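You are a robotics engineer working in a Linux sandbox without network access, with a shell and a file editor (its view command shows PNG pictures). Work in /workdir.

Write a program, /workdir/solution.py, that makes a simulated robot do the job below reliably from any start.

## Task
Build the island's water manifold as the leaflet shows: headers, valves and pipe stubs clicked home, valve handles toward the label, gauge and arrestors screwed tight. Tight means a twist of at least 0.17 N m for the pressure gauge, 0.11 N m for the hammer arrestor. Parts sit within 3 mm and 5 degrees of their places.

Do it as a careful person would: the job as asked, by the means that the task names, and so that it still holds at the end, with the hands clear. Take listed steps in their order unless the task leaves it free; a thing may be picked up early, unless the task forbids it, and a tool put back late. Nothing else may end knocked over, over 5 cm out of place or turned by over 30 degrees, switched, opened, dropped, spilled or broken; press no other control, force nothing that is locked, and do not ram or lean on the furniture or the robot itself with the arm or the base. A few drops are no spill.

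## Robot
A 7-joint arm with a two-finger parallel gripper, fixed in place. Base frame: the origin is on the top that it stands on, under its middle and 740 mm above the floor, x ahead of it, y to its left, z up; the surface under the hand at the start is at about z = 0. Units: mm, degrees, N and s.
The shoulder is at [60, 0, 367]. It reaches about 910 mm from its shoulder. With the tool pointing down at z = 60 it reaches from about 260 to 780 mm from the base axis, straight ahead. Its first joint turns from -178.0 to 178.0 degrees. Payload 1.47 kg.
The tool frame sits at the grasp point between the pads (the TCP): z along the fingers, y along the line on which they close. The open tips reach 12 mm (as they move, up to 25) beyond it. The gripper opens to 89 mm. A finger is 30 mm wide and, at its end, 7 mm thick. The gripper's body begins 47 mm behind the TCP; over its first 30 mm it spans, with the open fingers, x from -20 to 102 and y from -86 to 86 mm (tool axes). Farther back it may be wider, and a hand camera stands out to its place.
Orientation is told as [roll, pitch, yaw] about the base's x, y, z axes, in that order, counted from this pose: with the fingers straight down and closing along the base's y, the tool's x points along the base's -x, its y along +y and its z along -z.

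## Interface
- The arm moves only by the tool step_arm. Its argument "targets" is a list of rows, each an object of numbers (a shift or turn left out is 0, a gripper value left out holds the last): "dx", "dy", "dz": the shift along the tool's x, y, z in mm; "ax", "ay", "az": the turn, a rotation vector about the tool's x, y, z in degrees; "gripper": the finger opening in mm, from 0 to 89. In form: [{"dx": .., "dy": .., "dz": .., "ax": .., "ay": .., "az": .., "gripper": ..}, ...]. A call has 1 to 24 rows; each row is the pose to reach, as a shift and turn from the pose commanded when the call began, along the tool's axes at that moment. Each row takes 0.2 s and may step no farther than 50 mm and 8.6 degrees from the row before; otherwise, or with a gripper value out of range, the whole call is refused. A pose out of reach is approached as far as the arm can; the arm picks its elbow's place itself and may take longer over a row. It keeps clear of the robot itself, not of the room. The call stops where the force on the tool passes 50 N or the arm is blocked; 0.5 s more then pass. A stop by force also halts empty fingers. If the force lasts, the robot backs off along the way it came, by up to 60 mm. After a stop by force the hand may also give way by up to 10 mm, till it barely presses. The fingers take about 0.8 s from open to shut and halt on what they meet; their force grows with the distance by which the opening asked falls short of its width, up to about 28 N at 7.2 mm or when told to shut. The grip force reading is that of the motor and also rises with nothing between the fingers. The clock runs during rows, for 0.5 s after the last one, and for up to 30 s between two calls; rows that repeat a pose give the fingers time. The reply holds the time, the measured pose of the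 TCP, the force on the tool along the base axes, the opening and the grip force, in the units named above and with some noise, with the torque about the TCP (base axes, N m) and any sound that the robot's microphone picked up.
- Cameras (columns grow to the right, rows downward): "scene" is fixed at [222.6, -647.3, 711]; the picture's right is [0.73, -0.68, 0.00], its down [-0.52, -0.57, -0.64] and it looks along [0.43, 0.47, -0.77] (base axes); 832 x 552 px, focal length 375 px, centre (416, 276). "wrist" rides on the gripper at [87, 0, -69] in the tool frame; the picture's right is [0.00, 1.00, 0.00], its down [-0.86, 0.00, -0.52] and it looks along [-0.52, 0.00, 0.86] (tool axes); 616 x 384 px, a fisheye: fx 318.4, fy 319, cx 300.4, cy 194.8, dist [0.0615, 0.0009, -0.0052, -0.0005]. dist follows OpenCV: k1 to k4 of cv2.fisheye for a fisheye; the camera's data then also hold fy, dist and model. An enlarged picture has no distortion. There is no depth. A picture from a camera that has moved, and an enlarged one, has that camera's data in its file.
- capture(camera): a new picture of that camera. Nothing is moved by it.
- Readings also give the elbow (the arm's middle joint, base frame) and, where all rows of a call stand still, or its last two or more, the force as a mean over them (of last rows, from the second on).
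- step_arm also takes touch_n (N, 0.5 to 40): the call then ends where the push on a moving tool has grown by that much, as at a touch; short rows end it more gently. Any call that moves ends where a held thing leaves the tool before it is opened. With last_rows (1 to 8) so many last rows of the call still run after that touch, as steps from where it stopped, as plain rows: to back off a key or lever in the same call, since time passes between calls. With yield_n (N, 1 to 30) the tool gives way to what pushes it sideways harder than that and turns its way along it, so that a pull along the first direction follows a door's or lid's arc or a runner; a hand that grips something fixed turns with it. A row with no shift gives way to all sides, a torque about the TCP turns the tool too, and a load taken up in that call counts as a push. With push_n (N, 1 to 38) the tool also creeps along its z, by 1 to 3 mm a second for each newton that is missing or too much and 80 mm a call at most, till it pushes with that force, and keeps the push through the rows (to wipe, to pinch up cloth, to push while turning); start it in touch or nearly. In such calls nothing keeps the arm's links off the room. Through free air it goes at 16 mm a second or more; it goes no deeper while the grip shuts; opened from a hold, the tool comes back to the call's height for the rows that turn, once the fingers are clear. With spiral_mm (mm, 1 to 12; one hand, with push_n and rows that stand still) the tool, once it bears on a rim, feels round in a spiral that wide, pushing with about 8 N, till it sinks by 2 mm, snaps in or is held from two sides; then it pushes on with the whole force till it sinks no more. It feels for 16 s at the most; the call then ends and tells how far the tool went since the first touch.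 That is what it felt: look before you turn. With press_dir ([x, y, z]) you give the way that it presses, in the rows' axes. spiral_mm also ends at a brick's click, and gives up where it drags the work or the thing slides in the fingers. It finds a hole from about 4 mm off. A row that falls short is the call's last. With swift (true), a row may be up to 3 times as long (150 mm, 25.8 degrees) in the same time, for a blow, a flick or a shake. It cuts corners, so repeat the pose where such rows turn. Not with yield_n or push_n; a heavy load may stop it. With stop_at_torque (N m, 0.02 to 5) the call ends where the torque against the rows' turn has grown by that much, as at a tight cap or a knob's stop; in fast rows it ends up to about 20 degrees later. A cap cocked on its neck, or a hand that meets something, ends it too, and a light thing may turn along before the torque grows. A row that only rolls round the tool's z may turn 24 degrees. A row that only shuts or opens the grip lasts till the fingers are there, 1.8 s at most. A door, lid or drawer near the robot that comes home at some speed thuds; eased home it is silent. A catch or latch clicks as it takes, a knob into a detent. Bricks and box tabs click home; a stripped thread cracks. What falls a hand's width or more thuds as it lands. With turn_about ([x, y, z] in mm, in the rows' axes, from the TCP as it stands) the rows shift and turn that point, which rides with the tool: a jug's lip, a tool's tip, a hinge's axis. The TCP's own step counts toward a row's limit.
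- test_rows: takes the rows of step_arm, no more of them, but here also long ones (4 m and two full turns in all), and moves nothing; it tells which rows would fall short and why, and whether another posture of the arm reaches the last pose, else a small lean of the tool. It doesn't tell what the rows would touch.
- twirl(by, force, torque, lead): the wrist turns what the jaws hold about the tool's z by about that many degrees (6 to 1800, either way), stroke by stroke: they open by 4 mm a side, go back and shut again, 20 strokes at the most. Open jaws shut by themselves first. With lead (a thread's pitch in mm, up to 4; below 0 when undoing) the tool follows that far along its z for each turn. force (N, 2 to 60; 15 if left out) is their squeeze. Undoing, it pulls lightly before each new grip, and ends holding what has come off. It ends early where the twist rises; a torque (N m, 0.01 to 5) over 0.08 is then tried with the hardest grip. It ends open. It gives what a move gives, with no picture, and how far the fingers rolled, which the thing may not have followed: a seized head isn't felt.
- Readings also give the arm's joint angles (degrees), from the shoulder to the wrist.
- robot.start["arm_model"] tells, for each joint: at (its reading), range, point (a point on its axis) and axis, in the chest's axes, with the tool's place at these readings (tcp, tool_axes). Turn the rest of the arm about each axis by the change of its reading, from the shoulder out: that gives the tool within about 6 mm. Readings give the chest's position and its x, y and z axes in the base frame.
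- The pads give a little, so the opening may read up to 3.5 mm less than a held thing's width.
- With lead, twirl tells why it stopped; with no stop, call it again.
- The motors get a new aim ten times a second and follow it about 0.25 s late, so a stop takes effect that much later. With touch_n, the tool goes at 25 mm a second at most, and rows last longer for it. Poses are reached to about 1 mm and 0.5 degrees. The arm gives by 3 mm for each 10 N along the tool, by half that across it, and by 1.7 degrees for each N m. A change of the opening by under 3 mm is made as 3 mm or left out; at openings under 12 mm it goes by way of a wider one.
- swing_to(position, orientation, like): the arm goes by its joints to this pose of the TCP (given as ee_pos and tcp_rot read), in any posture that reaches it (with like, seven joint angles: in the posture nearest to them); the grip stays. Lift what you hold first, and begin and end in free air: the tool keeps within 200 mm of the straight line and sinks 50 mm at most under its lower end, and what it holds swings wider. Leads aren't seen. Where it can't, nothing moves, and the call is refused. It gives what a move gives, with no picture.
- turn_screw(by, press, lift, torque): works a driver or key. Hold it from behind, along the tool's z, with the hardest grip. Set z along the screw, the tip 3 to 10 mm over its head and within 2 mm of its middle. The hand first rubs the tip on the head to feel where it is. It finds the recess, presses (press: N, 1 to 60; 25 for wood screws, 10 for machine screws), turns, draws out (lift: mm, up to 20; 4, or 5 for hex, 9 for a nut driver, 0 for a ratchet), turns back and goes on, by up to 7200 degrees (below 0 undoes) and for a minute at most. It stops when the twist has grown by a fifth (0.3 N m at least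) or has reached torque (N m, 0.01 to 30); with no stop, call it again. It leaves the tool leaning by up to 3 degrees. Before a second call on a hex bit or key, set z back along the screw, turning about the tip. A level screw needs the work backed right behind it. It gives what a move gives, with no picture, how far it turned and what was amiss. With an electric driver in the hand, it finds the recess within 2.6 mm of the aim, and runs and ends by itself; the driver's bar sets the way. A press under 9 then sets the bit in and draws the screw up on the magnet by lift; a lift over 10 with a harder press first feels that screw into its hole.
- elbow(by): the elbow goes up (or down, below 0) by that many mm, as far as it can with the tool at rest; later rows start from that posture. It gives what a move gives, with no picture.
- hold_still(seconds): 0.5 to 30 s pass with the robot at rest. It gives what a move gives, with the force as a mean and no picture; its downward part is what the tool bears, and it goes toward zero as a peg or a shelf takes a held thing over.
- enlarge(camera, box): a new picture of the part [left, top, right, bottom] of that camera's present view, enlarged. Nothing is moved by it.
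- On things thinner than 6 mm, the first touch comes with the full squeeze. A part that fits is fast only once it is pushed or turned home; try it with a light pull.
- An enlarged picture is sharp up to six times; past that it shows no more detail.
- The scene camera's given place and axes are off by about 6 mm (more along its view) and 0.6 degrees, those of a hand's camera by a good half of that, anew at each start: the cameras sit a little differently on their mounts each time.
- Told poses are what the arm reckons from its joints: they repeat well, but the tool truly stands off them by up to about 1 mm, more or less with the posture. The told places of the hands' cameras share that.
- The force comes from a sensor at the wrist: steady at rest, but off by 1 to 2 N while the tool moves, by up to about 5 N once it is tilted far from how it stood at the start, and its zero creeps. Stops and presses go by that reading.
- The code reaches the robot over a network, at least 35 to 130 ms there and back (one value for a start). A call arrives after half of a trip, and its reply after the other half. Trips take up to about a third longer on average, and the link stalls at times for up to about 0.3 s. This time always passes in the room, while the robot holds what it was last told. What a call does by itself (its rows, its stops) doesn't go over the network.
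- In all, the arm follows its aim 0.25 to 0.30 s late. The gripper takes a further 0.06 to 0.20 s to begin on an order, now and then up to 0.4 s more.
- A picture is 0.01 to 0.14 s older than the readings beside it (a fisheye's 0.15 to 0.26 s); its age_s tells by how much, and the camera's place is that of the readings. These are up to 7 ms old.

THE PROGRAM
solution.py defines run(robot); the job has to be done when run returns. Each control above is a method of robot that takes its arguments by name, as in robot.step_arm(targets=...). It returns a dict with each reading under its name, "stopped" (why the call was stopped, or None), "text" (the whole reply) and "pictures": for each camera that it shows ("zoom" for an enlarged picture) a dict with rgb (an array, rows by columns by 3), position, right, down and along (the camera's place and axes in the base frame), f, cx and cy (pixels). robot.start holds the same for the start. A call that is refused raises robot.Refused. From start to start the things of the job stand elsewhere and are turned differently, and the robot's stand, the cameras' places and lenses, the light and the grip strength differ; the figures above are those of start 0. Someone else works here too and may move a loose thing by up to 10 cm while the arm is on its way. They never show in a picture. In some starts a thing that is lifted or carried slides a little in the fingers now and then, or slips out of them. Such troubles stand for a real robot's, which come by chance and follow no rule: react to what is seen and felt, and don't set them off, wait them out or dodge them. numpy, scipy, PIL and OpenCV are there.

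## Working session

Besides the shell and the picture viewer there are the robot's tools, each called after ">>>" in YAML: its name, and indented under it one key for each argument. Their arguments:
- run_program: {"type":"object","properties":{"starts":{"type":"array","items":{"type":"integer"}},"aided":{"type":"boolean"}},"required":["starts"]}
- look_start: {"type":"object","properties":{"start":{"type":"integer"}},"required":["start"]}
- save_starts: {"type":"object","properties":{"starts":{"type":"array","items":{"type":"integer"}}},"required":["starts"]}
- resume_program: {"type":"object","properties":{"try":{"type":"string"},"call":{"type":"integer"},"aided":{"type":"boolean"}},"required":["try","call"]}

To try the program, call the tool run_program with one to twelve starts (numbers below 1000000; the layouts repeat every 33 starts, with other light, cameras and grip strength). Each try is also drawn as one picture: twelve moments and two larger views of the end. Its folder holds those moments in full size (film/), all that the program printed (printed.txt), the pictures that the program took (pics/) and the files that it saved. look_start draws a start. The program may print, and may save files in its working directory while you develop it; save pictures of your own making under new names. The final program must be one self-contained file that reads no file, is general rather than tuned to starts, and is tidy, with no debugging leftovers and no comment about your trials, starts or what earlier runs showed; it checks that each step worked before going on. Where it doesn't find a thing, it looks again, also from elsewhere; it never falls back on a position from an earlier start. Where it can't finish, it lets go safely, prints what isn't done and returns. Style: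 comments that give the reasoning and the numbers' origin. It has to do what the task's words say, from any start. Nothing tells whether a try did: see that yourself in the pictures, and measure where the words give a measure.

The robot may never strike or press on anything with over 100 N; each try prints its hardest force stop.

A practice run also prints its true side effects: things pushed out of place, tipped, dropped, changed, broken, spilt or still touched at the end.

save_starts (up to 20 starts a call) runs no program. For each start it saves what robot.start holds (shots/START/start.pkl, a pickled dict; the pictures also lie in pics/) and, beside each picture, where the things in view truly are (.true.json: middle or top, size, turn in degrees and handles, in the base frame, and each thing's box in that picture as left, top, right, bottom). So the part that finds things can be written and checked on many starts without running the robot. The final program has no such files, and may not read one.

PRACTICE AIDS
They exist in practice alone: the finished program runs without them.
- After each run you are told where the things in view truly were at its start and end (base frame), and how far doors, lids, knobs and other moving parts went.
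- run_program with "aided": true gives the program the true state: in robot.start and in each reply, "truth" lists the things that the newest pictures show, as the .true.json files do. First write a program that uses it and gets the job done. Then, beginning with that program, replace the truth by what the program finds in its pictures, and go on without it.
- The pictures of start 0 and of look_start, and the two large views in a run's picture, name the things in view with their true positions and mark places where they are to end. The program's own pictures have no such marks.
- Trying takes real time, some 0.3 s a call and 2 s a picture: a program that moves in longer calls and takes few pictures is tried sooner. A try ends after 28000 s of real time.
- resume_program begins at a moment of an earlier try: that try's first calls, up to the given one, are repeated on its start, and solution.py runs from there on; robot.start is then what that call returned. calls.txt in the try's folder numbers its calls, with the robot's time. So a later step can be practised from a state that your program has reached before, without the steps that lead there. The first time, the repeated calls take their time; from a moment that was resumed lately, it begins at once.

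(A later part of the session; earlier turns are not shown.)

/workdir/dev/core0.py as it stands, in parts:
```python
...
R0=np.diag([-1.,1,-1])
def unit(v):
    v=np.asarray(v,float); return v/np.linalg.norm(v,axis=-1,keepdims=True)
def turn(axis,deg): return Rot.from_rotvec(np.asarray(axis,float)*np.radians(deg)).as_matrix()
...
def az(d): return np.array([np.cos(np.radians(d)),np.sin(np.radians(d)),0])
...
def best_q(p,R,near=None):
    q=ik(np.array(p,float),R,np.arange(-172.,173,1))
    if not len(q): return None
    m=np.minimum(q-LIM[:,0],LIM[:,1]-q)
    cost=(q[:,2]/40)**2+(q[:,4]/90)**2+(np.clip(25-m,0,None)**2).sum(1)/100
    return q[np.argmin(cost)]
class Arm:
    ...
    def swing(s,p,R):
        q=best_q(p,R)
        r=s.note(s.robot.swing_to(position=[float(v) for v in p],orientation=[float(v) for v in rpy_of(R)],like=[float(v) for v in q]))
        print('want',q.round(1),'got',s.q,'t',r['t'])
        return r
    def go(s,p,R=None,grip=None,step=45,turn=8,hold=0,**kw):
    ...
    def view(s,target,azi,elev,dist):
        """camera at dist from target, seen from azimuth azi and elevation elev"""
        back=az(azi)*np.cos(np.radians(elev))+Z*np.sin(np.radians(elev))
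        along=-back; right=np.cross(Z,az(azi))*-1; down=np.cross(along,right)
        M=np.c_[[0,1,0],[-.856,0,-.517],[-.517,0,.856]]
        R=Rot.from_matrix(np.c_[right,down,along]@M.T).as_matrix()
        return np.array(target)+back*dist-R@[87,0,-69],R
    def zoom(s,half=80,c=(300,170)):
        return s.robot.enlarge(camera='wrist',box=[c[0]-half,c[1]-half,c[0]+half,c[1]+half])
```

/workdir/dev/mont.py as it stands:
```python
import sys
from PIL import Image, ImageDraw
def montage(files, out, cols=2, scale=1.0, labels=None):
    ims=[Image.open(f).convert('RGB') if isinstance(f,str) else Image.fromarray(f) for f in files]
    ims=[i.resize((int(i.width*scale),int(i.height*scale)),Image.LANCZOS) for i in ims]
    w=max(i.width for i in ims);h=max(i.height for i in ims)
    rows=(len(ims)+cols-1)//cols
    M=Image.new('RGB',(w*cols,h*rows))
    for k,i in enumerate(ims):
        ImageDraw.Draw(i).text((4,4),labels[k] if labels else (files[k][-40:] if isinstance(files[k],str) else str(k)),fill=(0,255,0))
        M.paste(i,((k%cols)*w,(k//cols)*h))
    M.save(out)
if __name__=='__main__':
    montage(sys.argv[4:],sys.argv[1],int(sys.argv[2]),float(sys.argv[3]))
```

View /tmp/a.png

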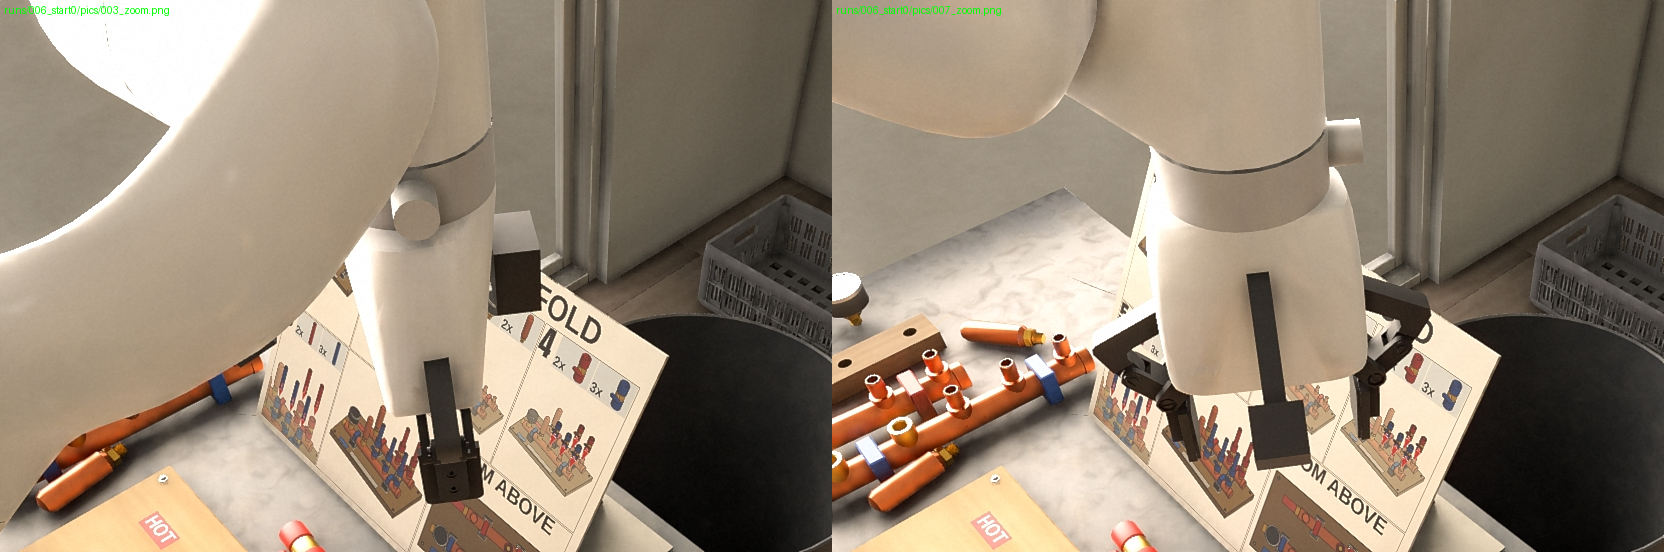

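View /tmp/b.png

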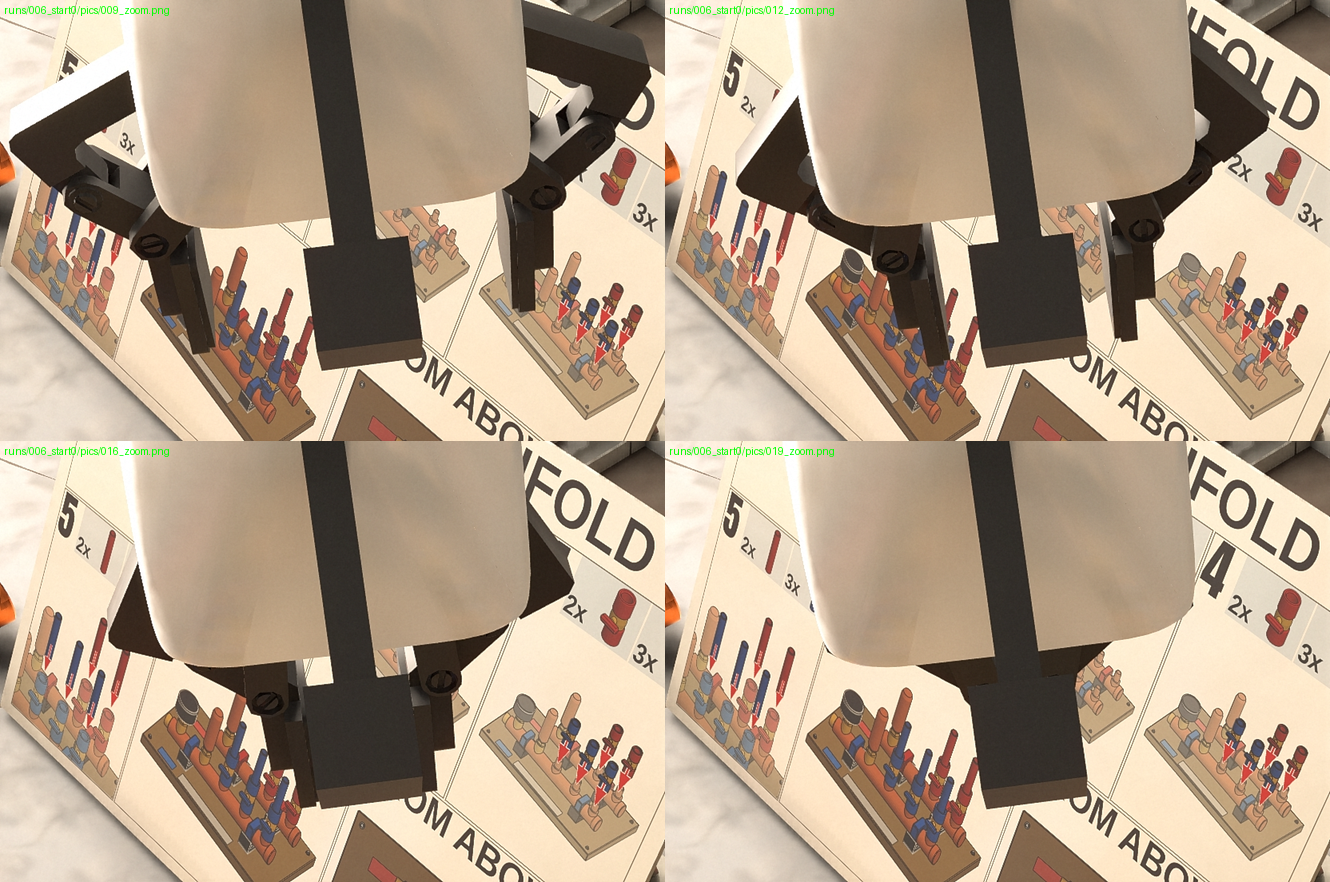

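```bash
cd /workdir && P=runs/006_start0/pics; python3 dev/mont.py /tmp/a.png 3 1 $P/{055,060,070,079,089,095,100,105,115}_zoom.png
```

```text
(no output)
```

View /tmp/a.png

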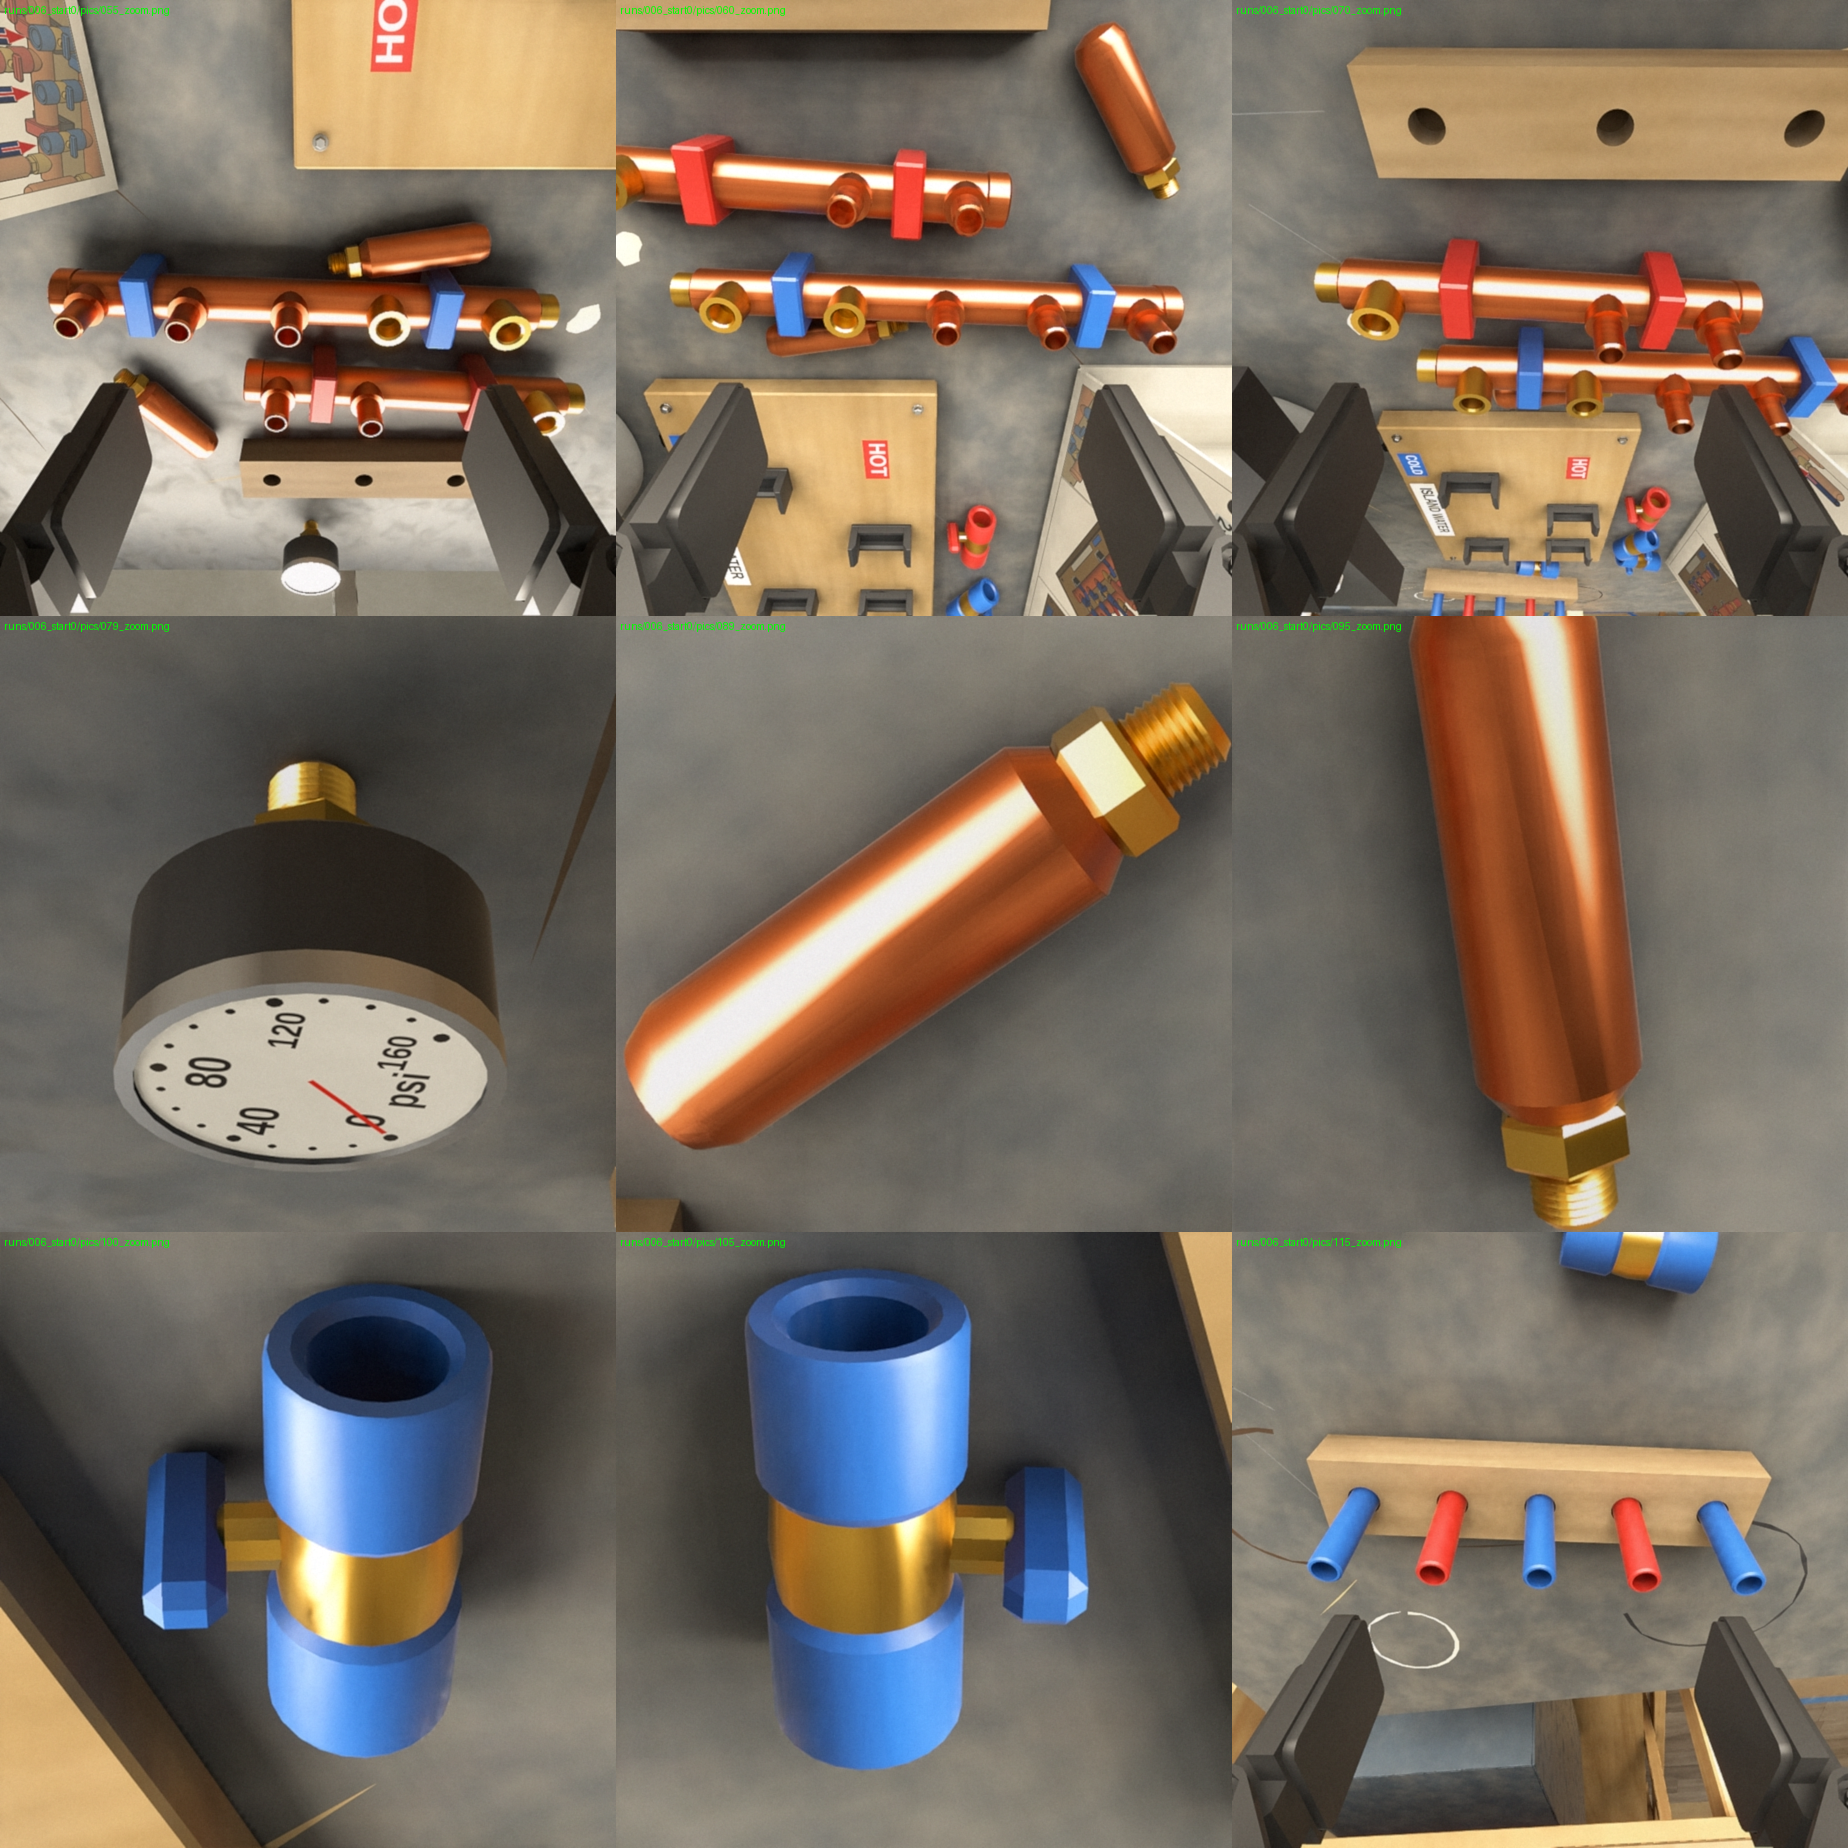

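```bash
cd /workdir && cat > dev/vis0.py <<'E'
import json, numpy as np, cv2
from PIL import Image
from core0 import *
from scipy.optimize import least_squares
from scipy.ndimage import map_coordinates
np.set_printoptions(precision=2,suppress=True,linewidth=150)
def load(path):
    d=json.load(open(path+'.json')); d['rgb']=np.array(Image.open(path+'.png').convert('RGB')); return d
class View:
    def __init__(s,d,fix=np.zeros(6)):
        s.d=d; s.rgb=d['rgb']; s.p0=np.array(d['position'],float); s.R0=Rot.from_matrix(np.c_[d['right'],d['down'],d['along']]).as_matrix()
        s.f=np.array([d['f'],d.get('fy',d['f'])]); s.c=np.array([d['cx'],d['cy']]); s.k=d.get('dist'); s.set(fix)
    def set(s,fix):
        s.p=s.p0+s.R0@fix[:3]; s.R=s.R0@Rot.from_rotvec(np.radians(fix[3:6])).as_matrix()
    def px(s,P):
        v=(np.asarray(P,float)-s.p)@s.R
        if s.k is None: return v[...,:2]/v[...,2:]*s.f+s.c
        r=np.linalg.norm(v[...,:2],axis=-1)+1e-9; t=np.arctan2(r,v[...,2]); t2=t*t;k=s.k
        return v[...,:2]*(t*(1+t2*(k[0]+t2*(k[1]+t2*(k[2]+t2*k[3]))))/r)[...,None]*s.f+s.c
    def ray(s,uv):
        a=(np.asarray(uv,float)-s.c)/s.f
        if s.k is not None:
            r=np.linalg.norm(a,axis=-1)+1e-9;t=r.copy();k=s.k
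            for _ in range(8): t2=t*t;t=r/(1+t2*(k[0]+t2*(k[1]+t2*(k[2]+t2*k[3]))))
            a=a*(np.tan(t)/r)[...,None]
        return unit(np.concatenate([a,np.ones(a.shape[:-1]+(1,))],-1))@s.R.T
    def at(s,uv,z):
        r=s.ray(uv); return s.p+r*((z-s.p[2])/r[...,2])[...,None]
    def ortho(s,O,U,V,ur,vr,sc,grid=10):
        u=np.arange(ur[0],ur[1],1/sc);v=np.arange(vr[1],vr[0],-1/sc)
        P=np.array(O)+u[None,:,None]*np.array(U)+v[:,None,None]*np.array(V)
        m=s.px(P).astype(np.float32); im=cv2.remap(s.rgb,m[...,0],m[...,1],cv2.INTER_CUBIC)
        if grid:
            o=im.copy()
            for g in np.arange(np.ceil(ur[0]/grid)*grid,ur[1],grid):
                x=int(round((g-ur[0])*sc)); cv2.line(o,(x,0),(x,len(v)),(0,255,0),1)
            for g in np.arange(np.ceil(vr[0]/grid)*grid,vr[1],grid):
                y=int(round((vr[1]-g)*sc)); cv2.line(o,(0,y),(len(u),y),(0,255,0),1)
            im=cv2.addWeighted(im,.7,o,.3,0); k=max(1,int(np.ceil(35/(grid*sc))))*grid
            for g in np.arange(np.ceil(ur[0]/k)*k,ur[1],k): cv2.putText(im,f'{g:.0f}',(int((g-ur[0])*sc)+1,len(v)-3),0,.4,(255,255,0))
            for g in np.arange(np.ceil(vr[0]/k)*k,vr[1],k): cv2.putText(im,f'{g:.0f}',(1,int((vr[1]-g)*sc)-1),0,.4,(255,255,0))
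        return im
E
python3 - <<'E'
import sys; sys.path.insert(0,'dev')
from vis0 import *
from mont import montage
P='runs/006_start0/pics/'
vs=[View(load(P+n)) for n in ('044_wrist','026_zoom')]
montage([v.ortho([0,0,18],-Y,X,(-40,340),(130,390),2.4,20) for v in vs],'/tmp/a.png',2)
E
```

```text
(no output)
```

View /tmp/a.png

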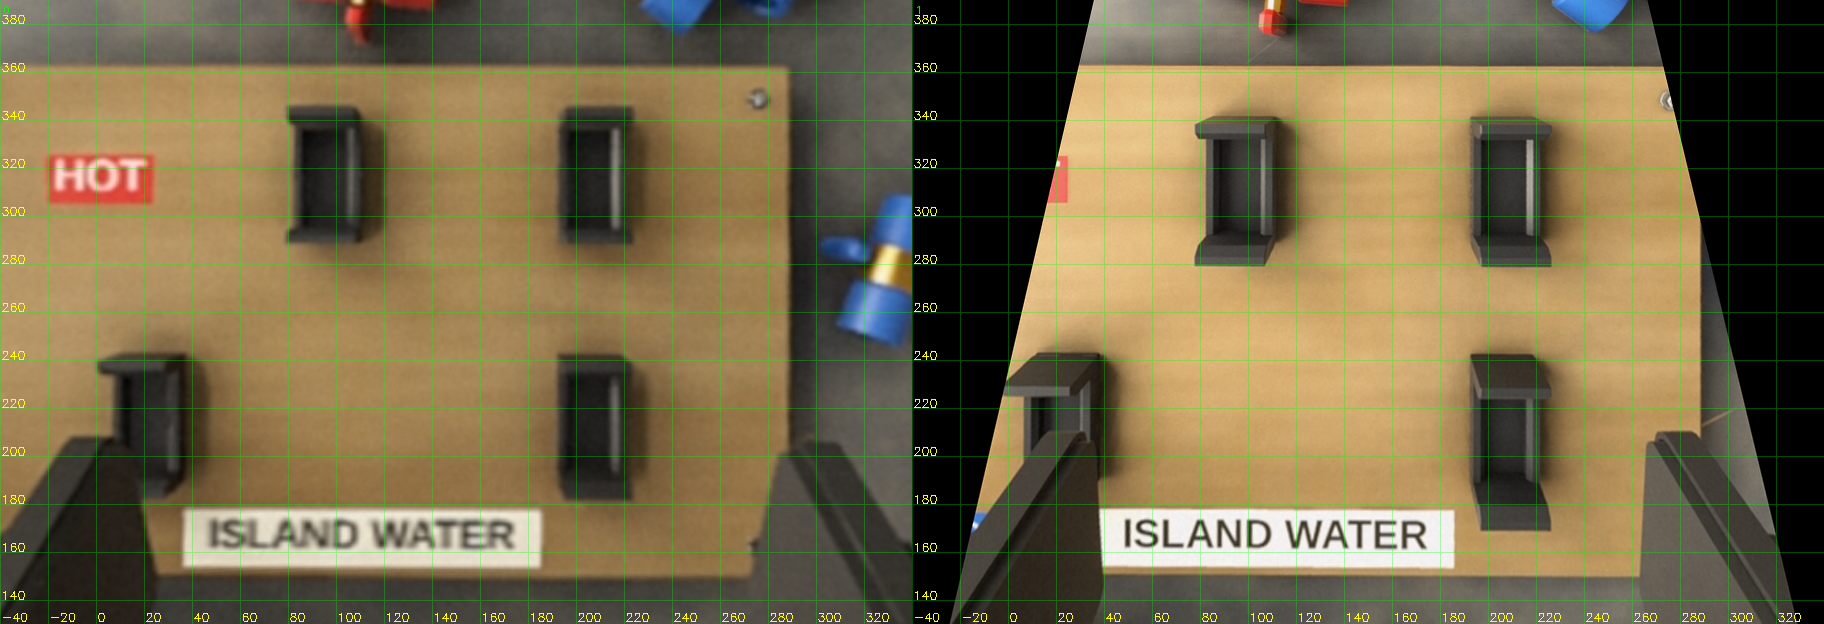

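```bash
cd /workdir && cat > dev/cal0.py <<'E'
import sys; sys.path.insert(0,'dev')
from vis0 import *
from mont import montage
P='runs/006_start0/pics/'
vs=[View(load(P+n)) for n in ('025_wrist','026_zoom','030_wrist','031_zoom','035_wrist','036_zoom','040_wrist','041_zoom','044_wrist','045_zoom','049_wrist','050_zoom')]
# rects in (u=-y, v=x) coordinates
rect=np.array([[36,185.5,153.5,178],[-20,23,305.5,325.5],[-22,22,156,176],[-52,288,150,362]],float)
def pts(par):
    r=par[8:].reshape(-1,4);z=par[6];a=par[7];out=[];nn=[]
    t=np.linspace(.1,.9,12)
    for u0,u1,v0,v1 in r:
        for A,B,n in (((u0,v0),(u1,v0),(0,-1)),((u0,v1),(u1,v1),(0,1)),((u0,v0),(u0,v1),(-1,0)),((u1,v0),(u1,v1),(1,0))):
            out.append(np.array(A)+t[:,None]*(np.array(B)-A)); nn.append(np.tile(n,(len(t),1)))
    o=np.vstack(out);n=np.vstack(nn);Q=turn(Z,a)
    return np.c_[o[:,1],-o[:,0],np.full(len(o),z)]@Q.T,np.c_[n[:,1],-n[:,0],np.zeros(len(o))]@Q.T
par=np.r_[np.zeros(6),18,0,rect.ravel()]
for rng in (4,2.5,1.5,1.2):
    Pm,N=pts(par);obs=[]
    for v in vs:
        v.set(par[:6]); t=np.linspace(-rng,rng,33)
        uv=v.px(Pm[:,None]+t[None,:,None]*N[:,None]);H,W=v.rgb.shape[:2]
        ok=((uv>3)&(uv<[W-4,H-4])).all((1,2))
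        im=cv2.GaussianBlur(v.rgb.astype(np.float32),(0,0),.8)
        pr=np.stack([map_coordinates(im[...,c],[uv[...,1],uv[...,0]],order=3) for c in range(3)],-1)
        g=np.linalg.norm(np.gradient(pr,axis=1),axis=2);k=g.argmax(1)
        ok&=(k>0)&(k<32)&(np.linalg.norm(pr[:,0]-pr[:,-1],axis=1)>35)&(pr.mean(2).min(1)>45)
        brd=np.arange(len(Pm))>=144
        ok&=~brd|(((v.p-Pm)*N).sum(1)<-15)
        y=uv[np.arange(len(k)),k]
        T=np.cross(Z,N);d=unit(v.px(Pm+T)-v.px(Pm));n2=np.c_[-d[:,1],d[:,0]]
        obs.append((ok,y,n2))
    def res(p):
        Pm,N=pts(p);r=[]
        for v,(ok,y,n2) in zip(vs,obs):
            v.set(p[:6]); r.append((((v.px(Pm)-y)*n2).sum(1)*np.linalg.norm(Pm-v.p,axis=1)/v.f[0])[ok])
        return np.concatenate(r+[p[:3]/30,p[3:6]/3,(p[8:]-rect.ravel())*.001])
    s=least_squares(res,par,loss='soft_l1',f_scale=.2);par=s.x
    print(par[:8],np.median(abs(s.fun)),len(s.fun))
print(par[8:].reshape(-1,4), np.diff(par[8:].reshape(-1,2)).ravel(), par[8:].reshape(-1,2).mean(1))
np.save('dev/fix0.npy',par[:6])
for v in vs: v.set(par[:6])
montage([v.ortho([0,0,par[6]],-Y,X,(180,240),(175,255),5.5,5) for v in (vs[1],vs[3],vs[5],vs[7],vs[11])],'/tmp/a.png',5)
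print([v.p.round() for v in vs[1::2]])
E
python3 dev/cal0.py
```

```text
[ 0.88  1.89 -1.43  0.17 -0.15 -0.23 18.64 -0.01] 0.266248878643629 1324
[ 0.73  1.79 -2.48  0.15 -0.11 -0.33 18.55  0.14] 0.2348337847626061 1372
[ 0.76  1.86 -3.39  0.16 -0.12 -0.35 18.59  0.18] 0.21968726065455457 1349
[ 0.75  2.02 -3.59  0.18 -0.12 -0.35 18.69  0.17] 0.2248642247816465 1341
[[ 36.87 187.06 151.22 175.51]
 [-17.5   23.46 304.24 322.09]
 [-25.65  19.55 153.36 173.39]
 [-23.45 290.43 151.19 361.58]] [150.19  24.29  40.96  17.85  45.2   20.03 313.88 210.39] [111.96 163.37   2.98 313.16  -3.05 163.38 133.49 256.38]
[array([ 374., -152.,  258.]), array([266., -41., 258.]), array([ 156., -150.,  258.]), array([ 264., -260.,  258.]), array([ 292., -152.,  351.]), array([ 264., -322.,  193.])]
```

View /tmp/a.png

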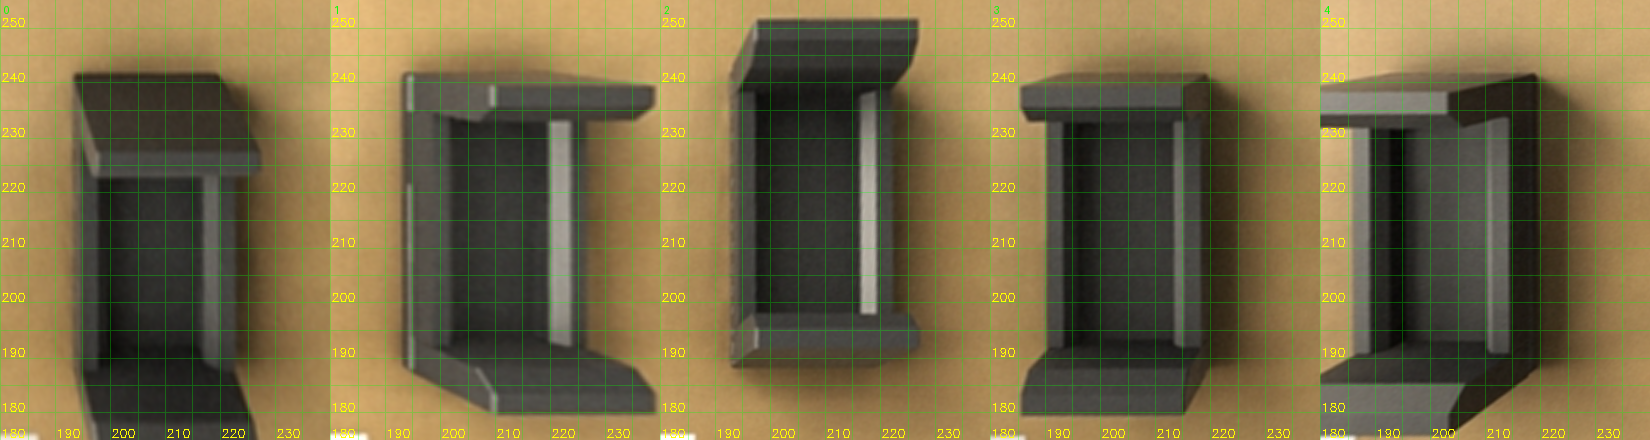

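```bash
cd /workdir && cat > /tmp/m.py <<'E'
import sys; sys.path.insert(0,'dev')
from vis0 import *
from mont import montage
P='runs/006_start0/pics/';fix=np.load('dev/fix0.npy')
def V(n): return View(load(P+n+'_zoom'),fix)
def facing(v,O,U,ur,vr,sc,g):
    W=unit(np.cross(U,np.array(O)-v.p)); W=W*np.sign(W[2]+1e-6); 
    return v.ortho(O,U,W,ur,vr,sc,g)
ims=[V('060').ortho([355,150,20],az(-2),Z,(-165,165),(-25,60),5.5,10),V('070').ortho([281,221,20],az(-4),Z,(-165,165),(-35,60),5.5,10)]
montage(ims,'/tmp/a.png',1)
v=V('089');a=facing(v,[464,254,12.5],az(-53-90),(-55,55),(-20,20),8,5)
v=V('110');b=facing(v,[280,-329,13],az(-110-90),(-55,55),(-32,32),8,5) 
v=V('110');b=v.ortho([280,-329,13],az(-20),az(70),(-40,40),(-32,32),8,5)
v=V('079');c=v.ortho([353,407,0],Y,Z,(-35,35),(-5,70),7,5)
montage([a,b],'/tmp/b.png',2)
E
python3 /tmp/m.py
```

```text
(no output)
```

View /tmp/a.png

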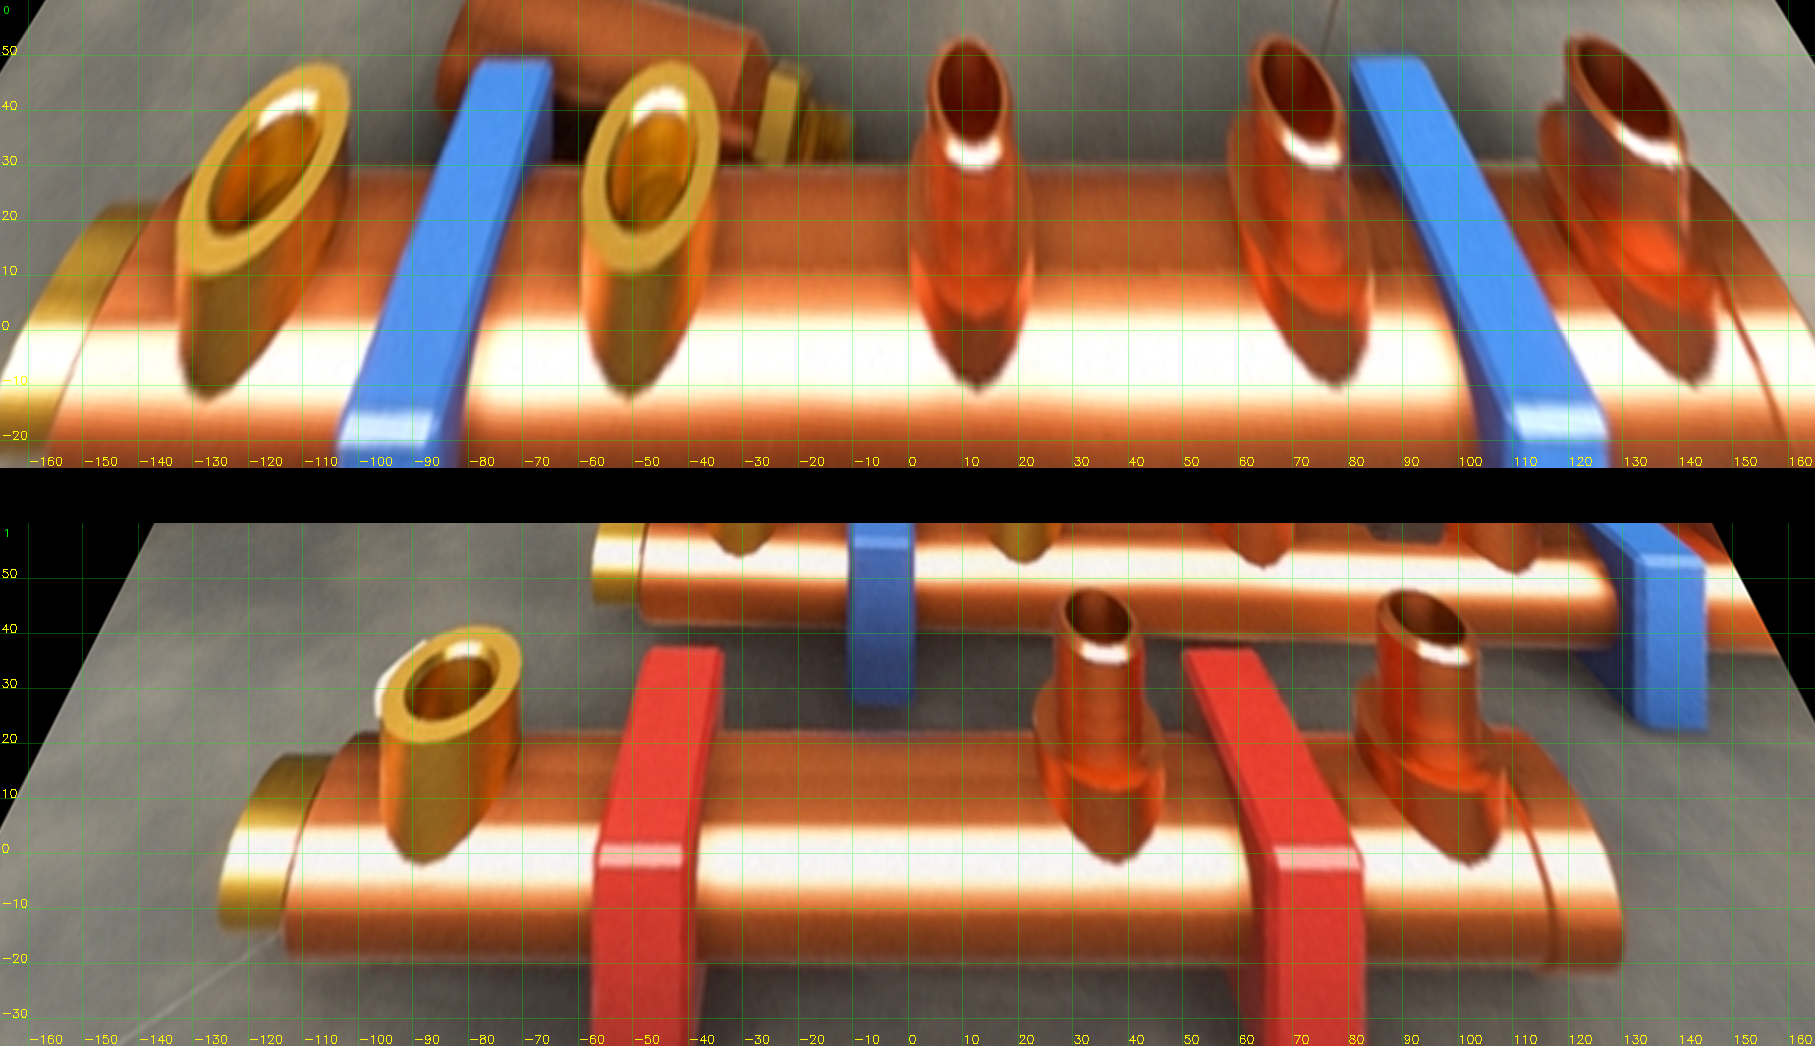

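View /tmp/b.png

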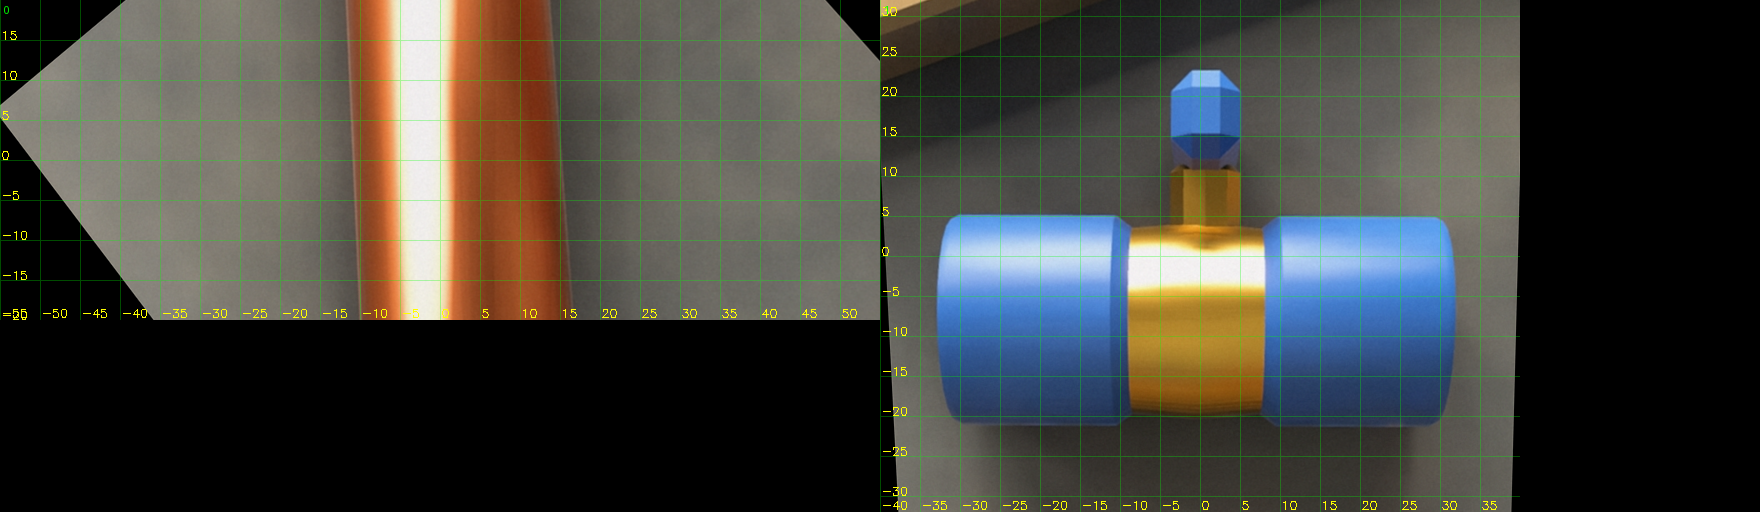

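```bash
cd /workdir && cat dev/core0.py | sed "s/^        print('want'.*$//" > solution.py; cat >> solution.py <<'E'
import pickle
def run(robot):
    a=Arm(robot); out=[]
    a.go([a.p[0],a.p[1],400])
    azs=[-95,-57,-19,19,57,95]
    if a.p[1]>0: azs=azs[::-1]
    for k,azi in enumerate(azs):
        p,R=a.view(np.array([60,0,0])+az(azi)*440,azi,90,520)
        a.swing(p,R); robot.hold_still(seconds=0.5)
        r=robot.capture(camera='wrist'); out.append(('survey',r['pictures']['wrist'],r['truth']))
    T={(t['name'],tuple(t['centre'])):t for o in out for t in o[2]}
    seen=set()
    for (n,c),t in sorted(T.items(),key=lambda k:np.arctan2(k[0][1][1],k[0][1][0])):
        if n in seen or n in('manifold leaflet','pipe holder','blue pipe stub','gauge holder'): continue
        seen.add(n); c=np.array(c); azi=np.degrees(np.arctan2(c[1],c[0]-60)); r=np.hypot(c[0]-60,c[1])
        p,R=a.view(c,azi,90+np.clip((r-480)/8,-15,30),410)
        if best_q(p,R) is None: continue
        a.swing(p,R); robot.hold_still(seconds=0.5)
        r=a.zoom(140 if 'header' in n else 70,(300,194)); out.append((n,r['pictures']['zoom'],r['truth']))
    pickle.dump((out,list(T.values())),open('survey.pkl','wb'))
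E
```

```text
(no output)
```

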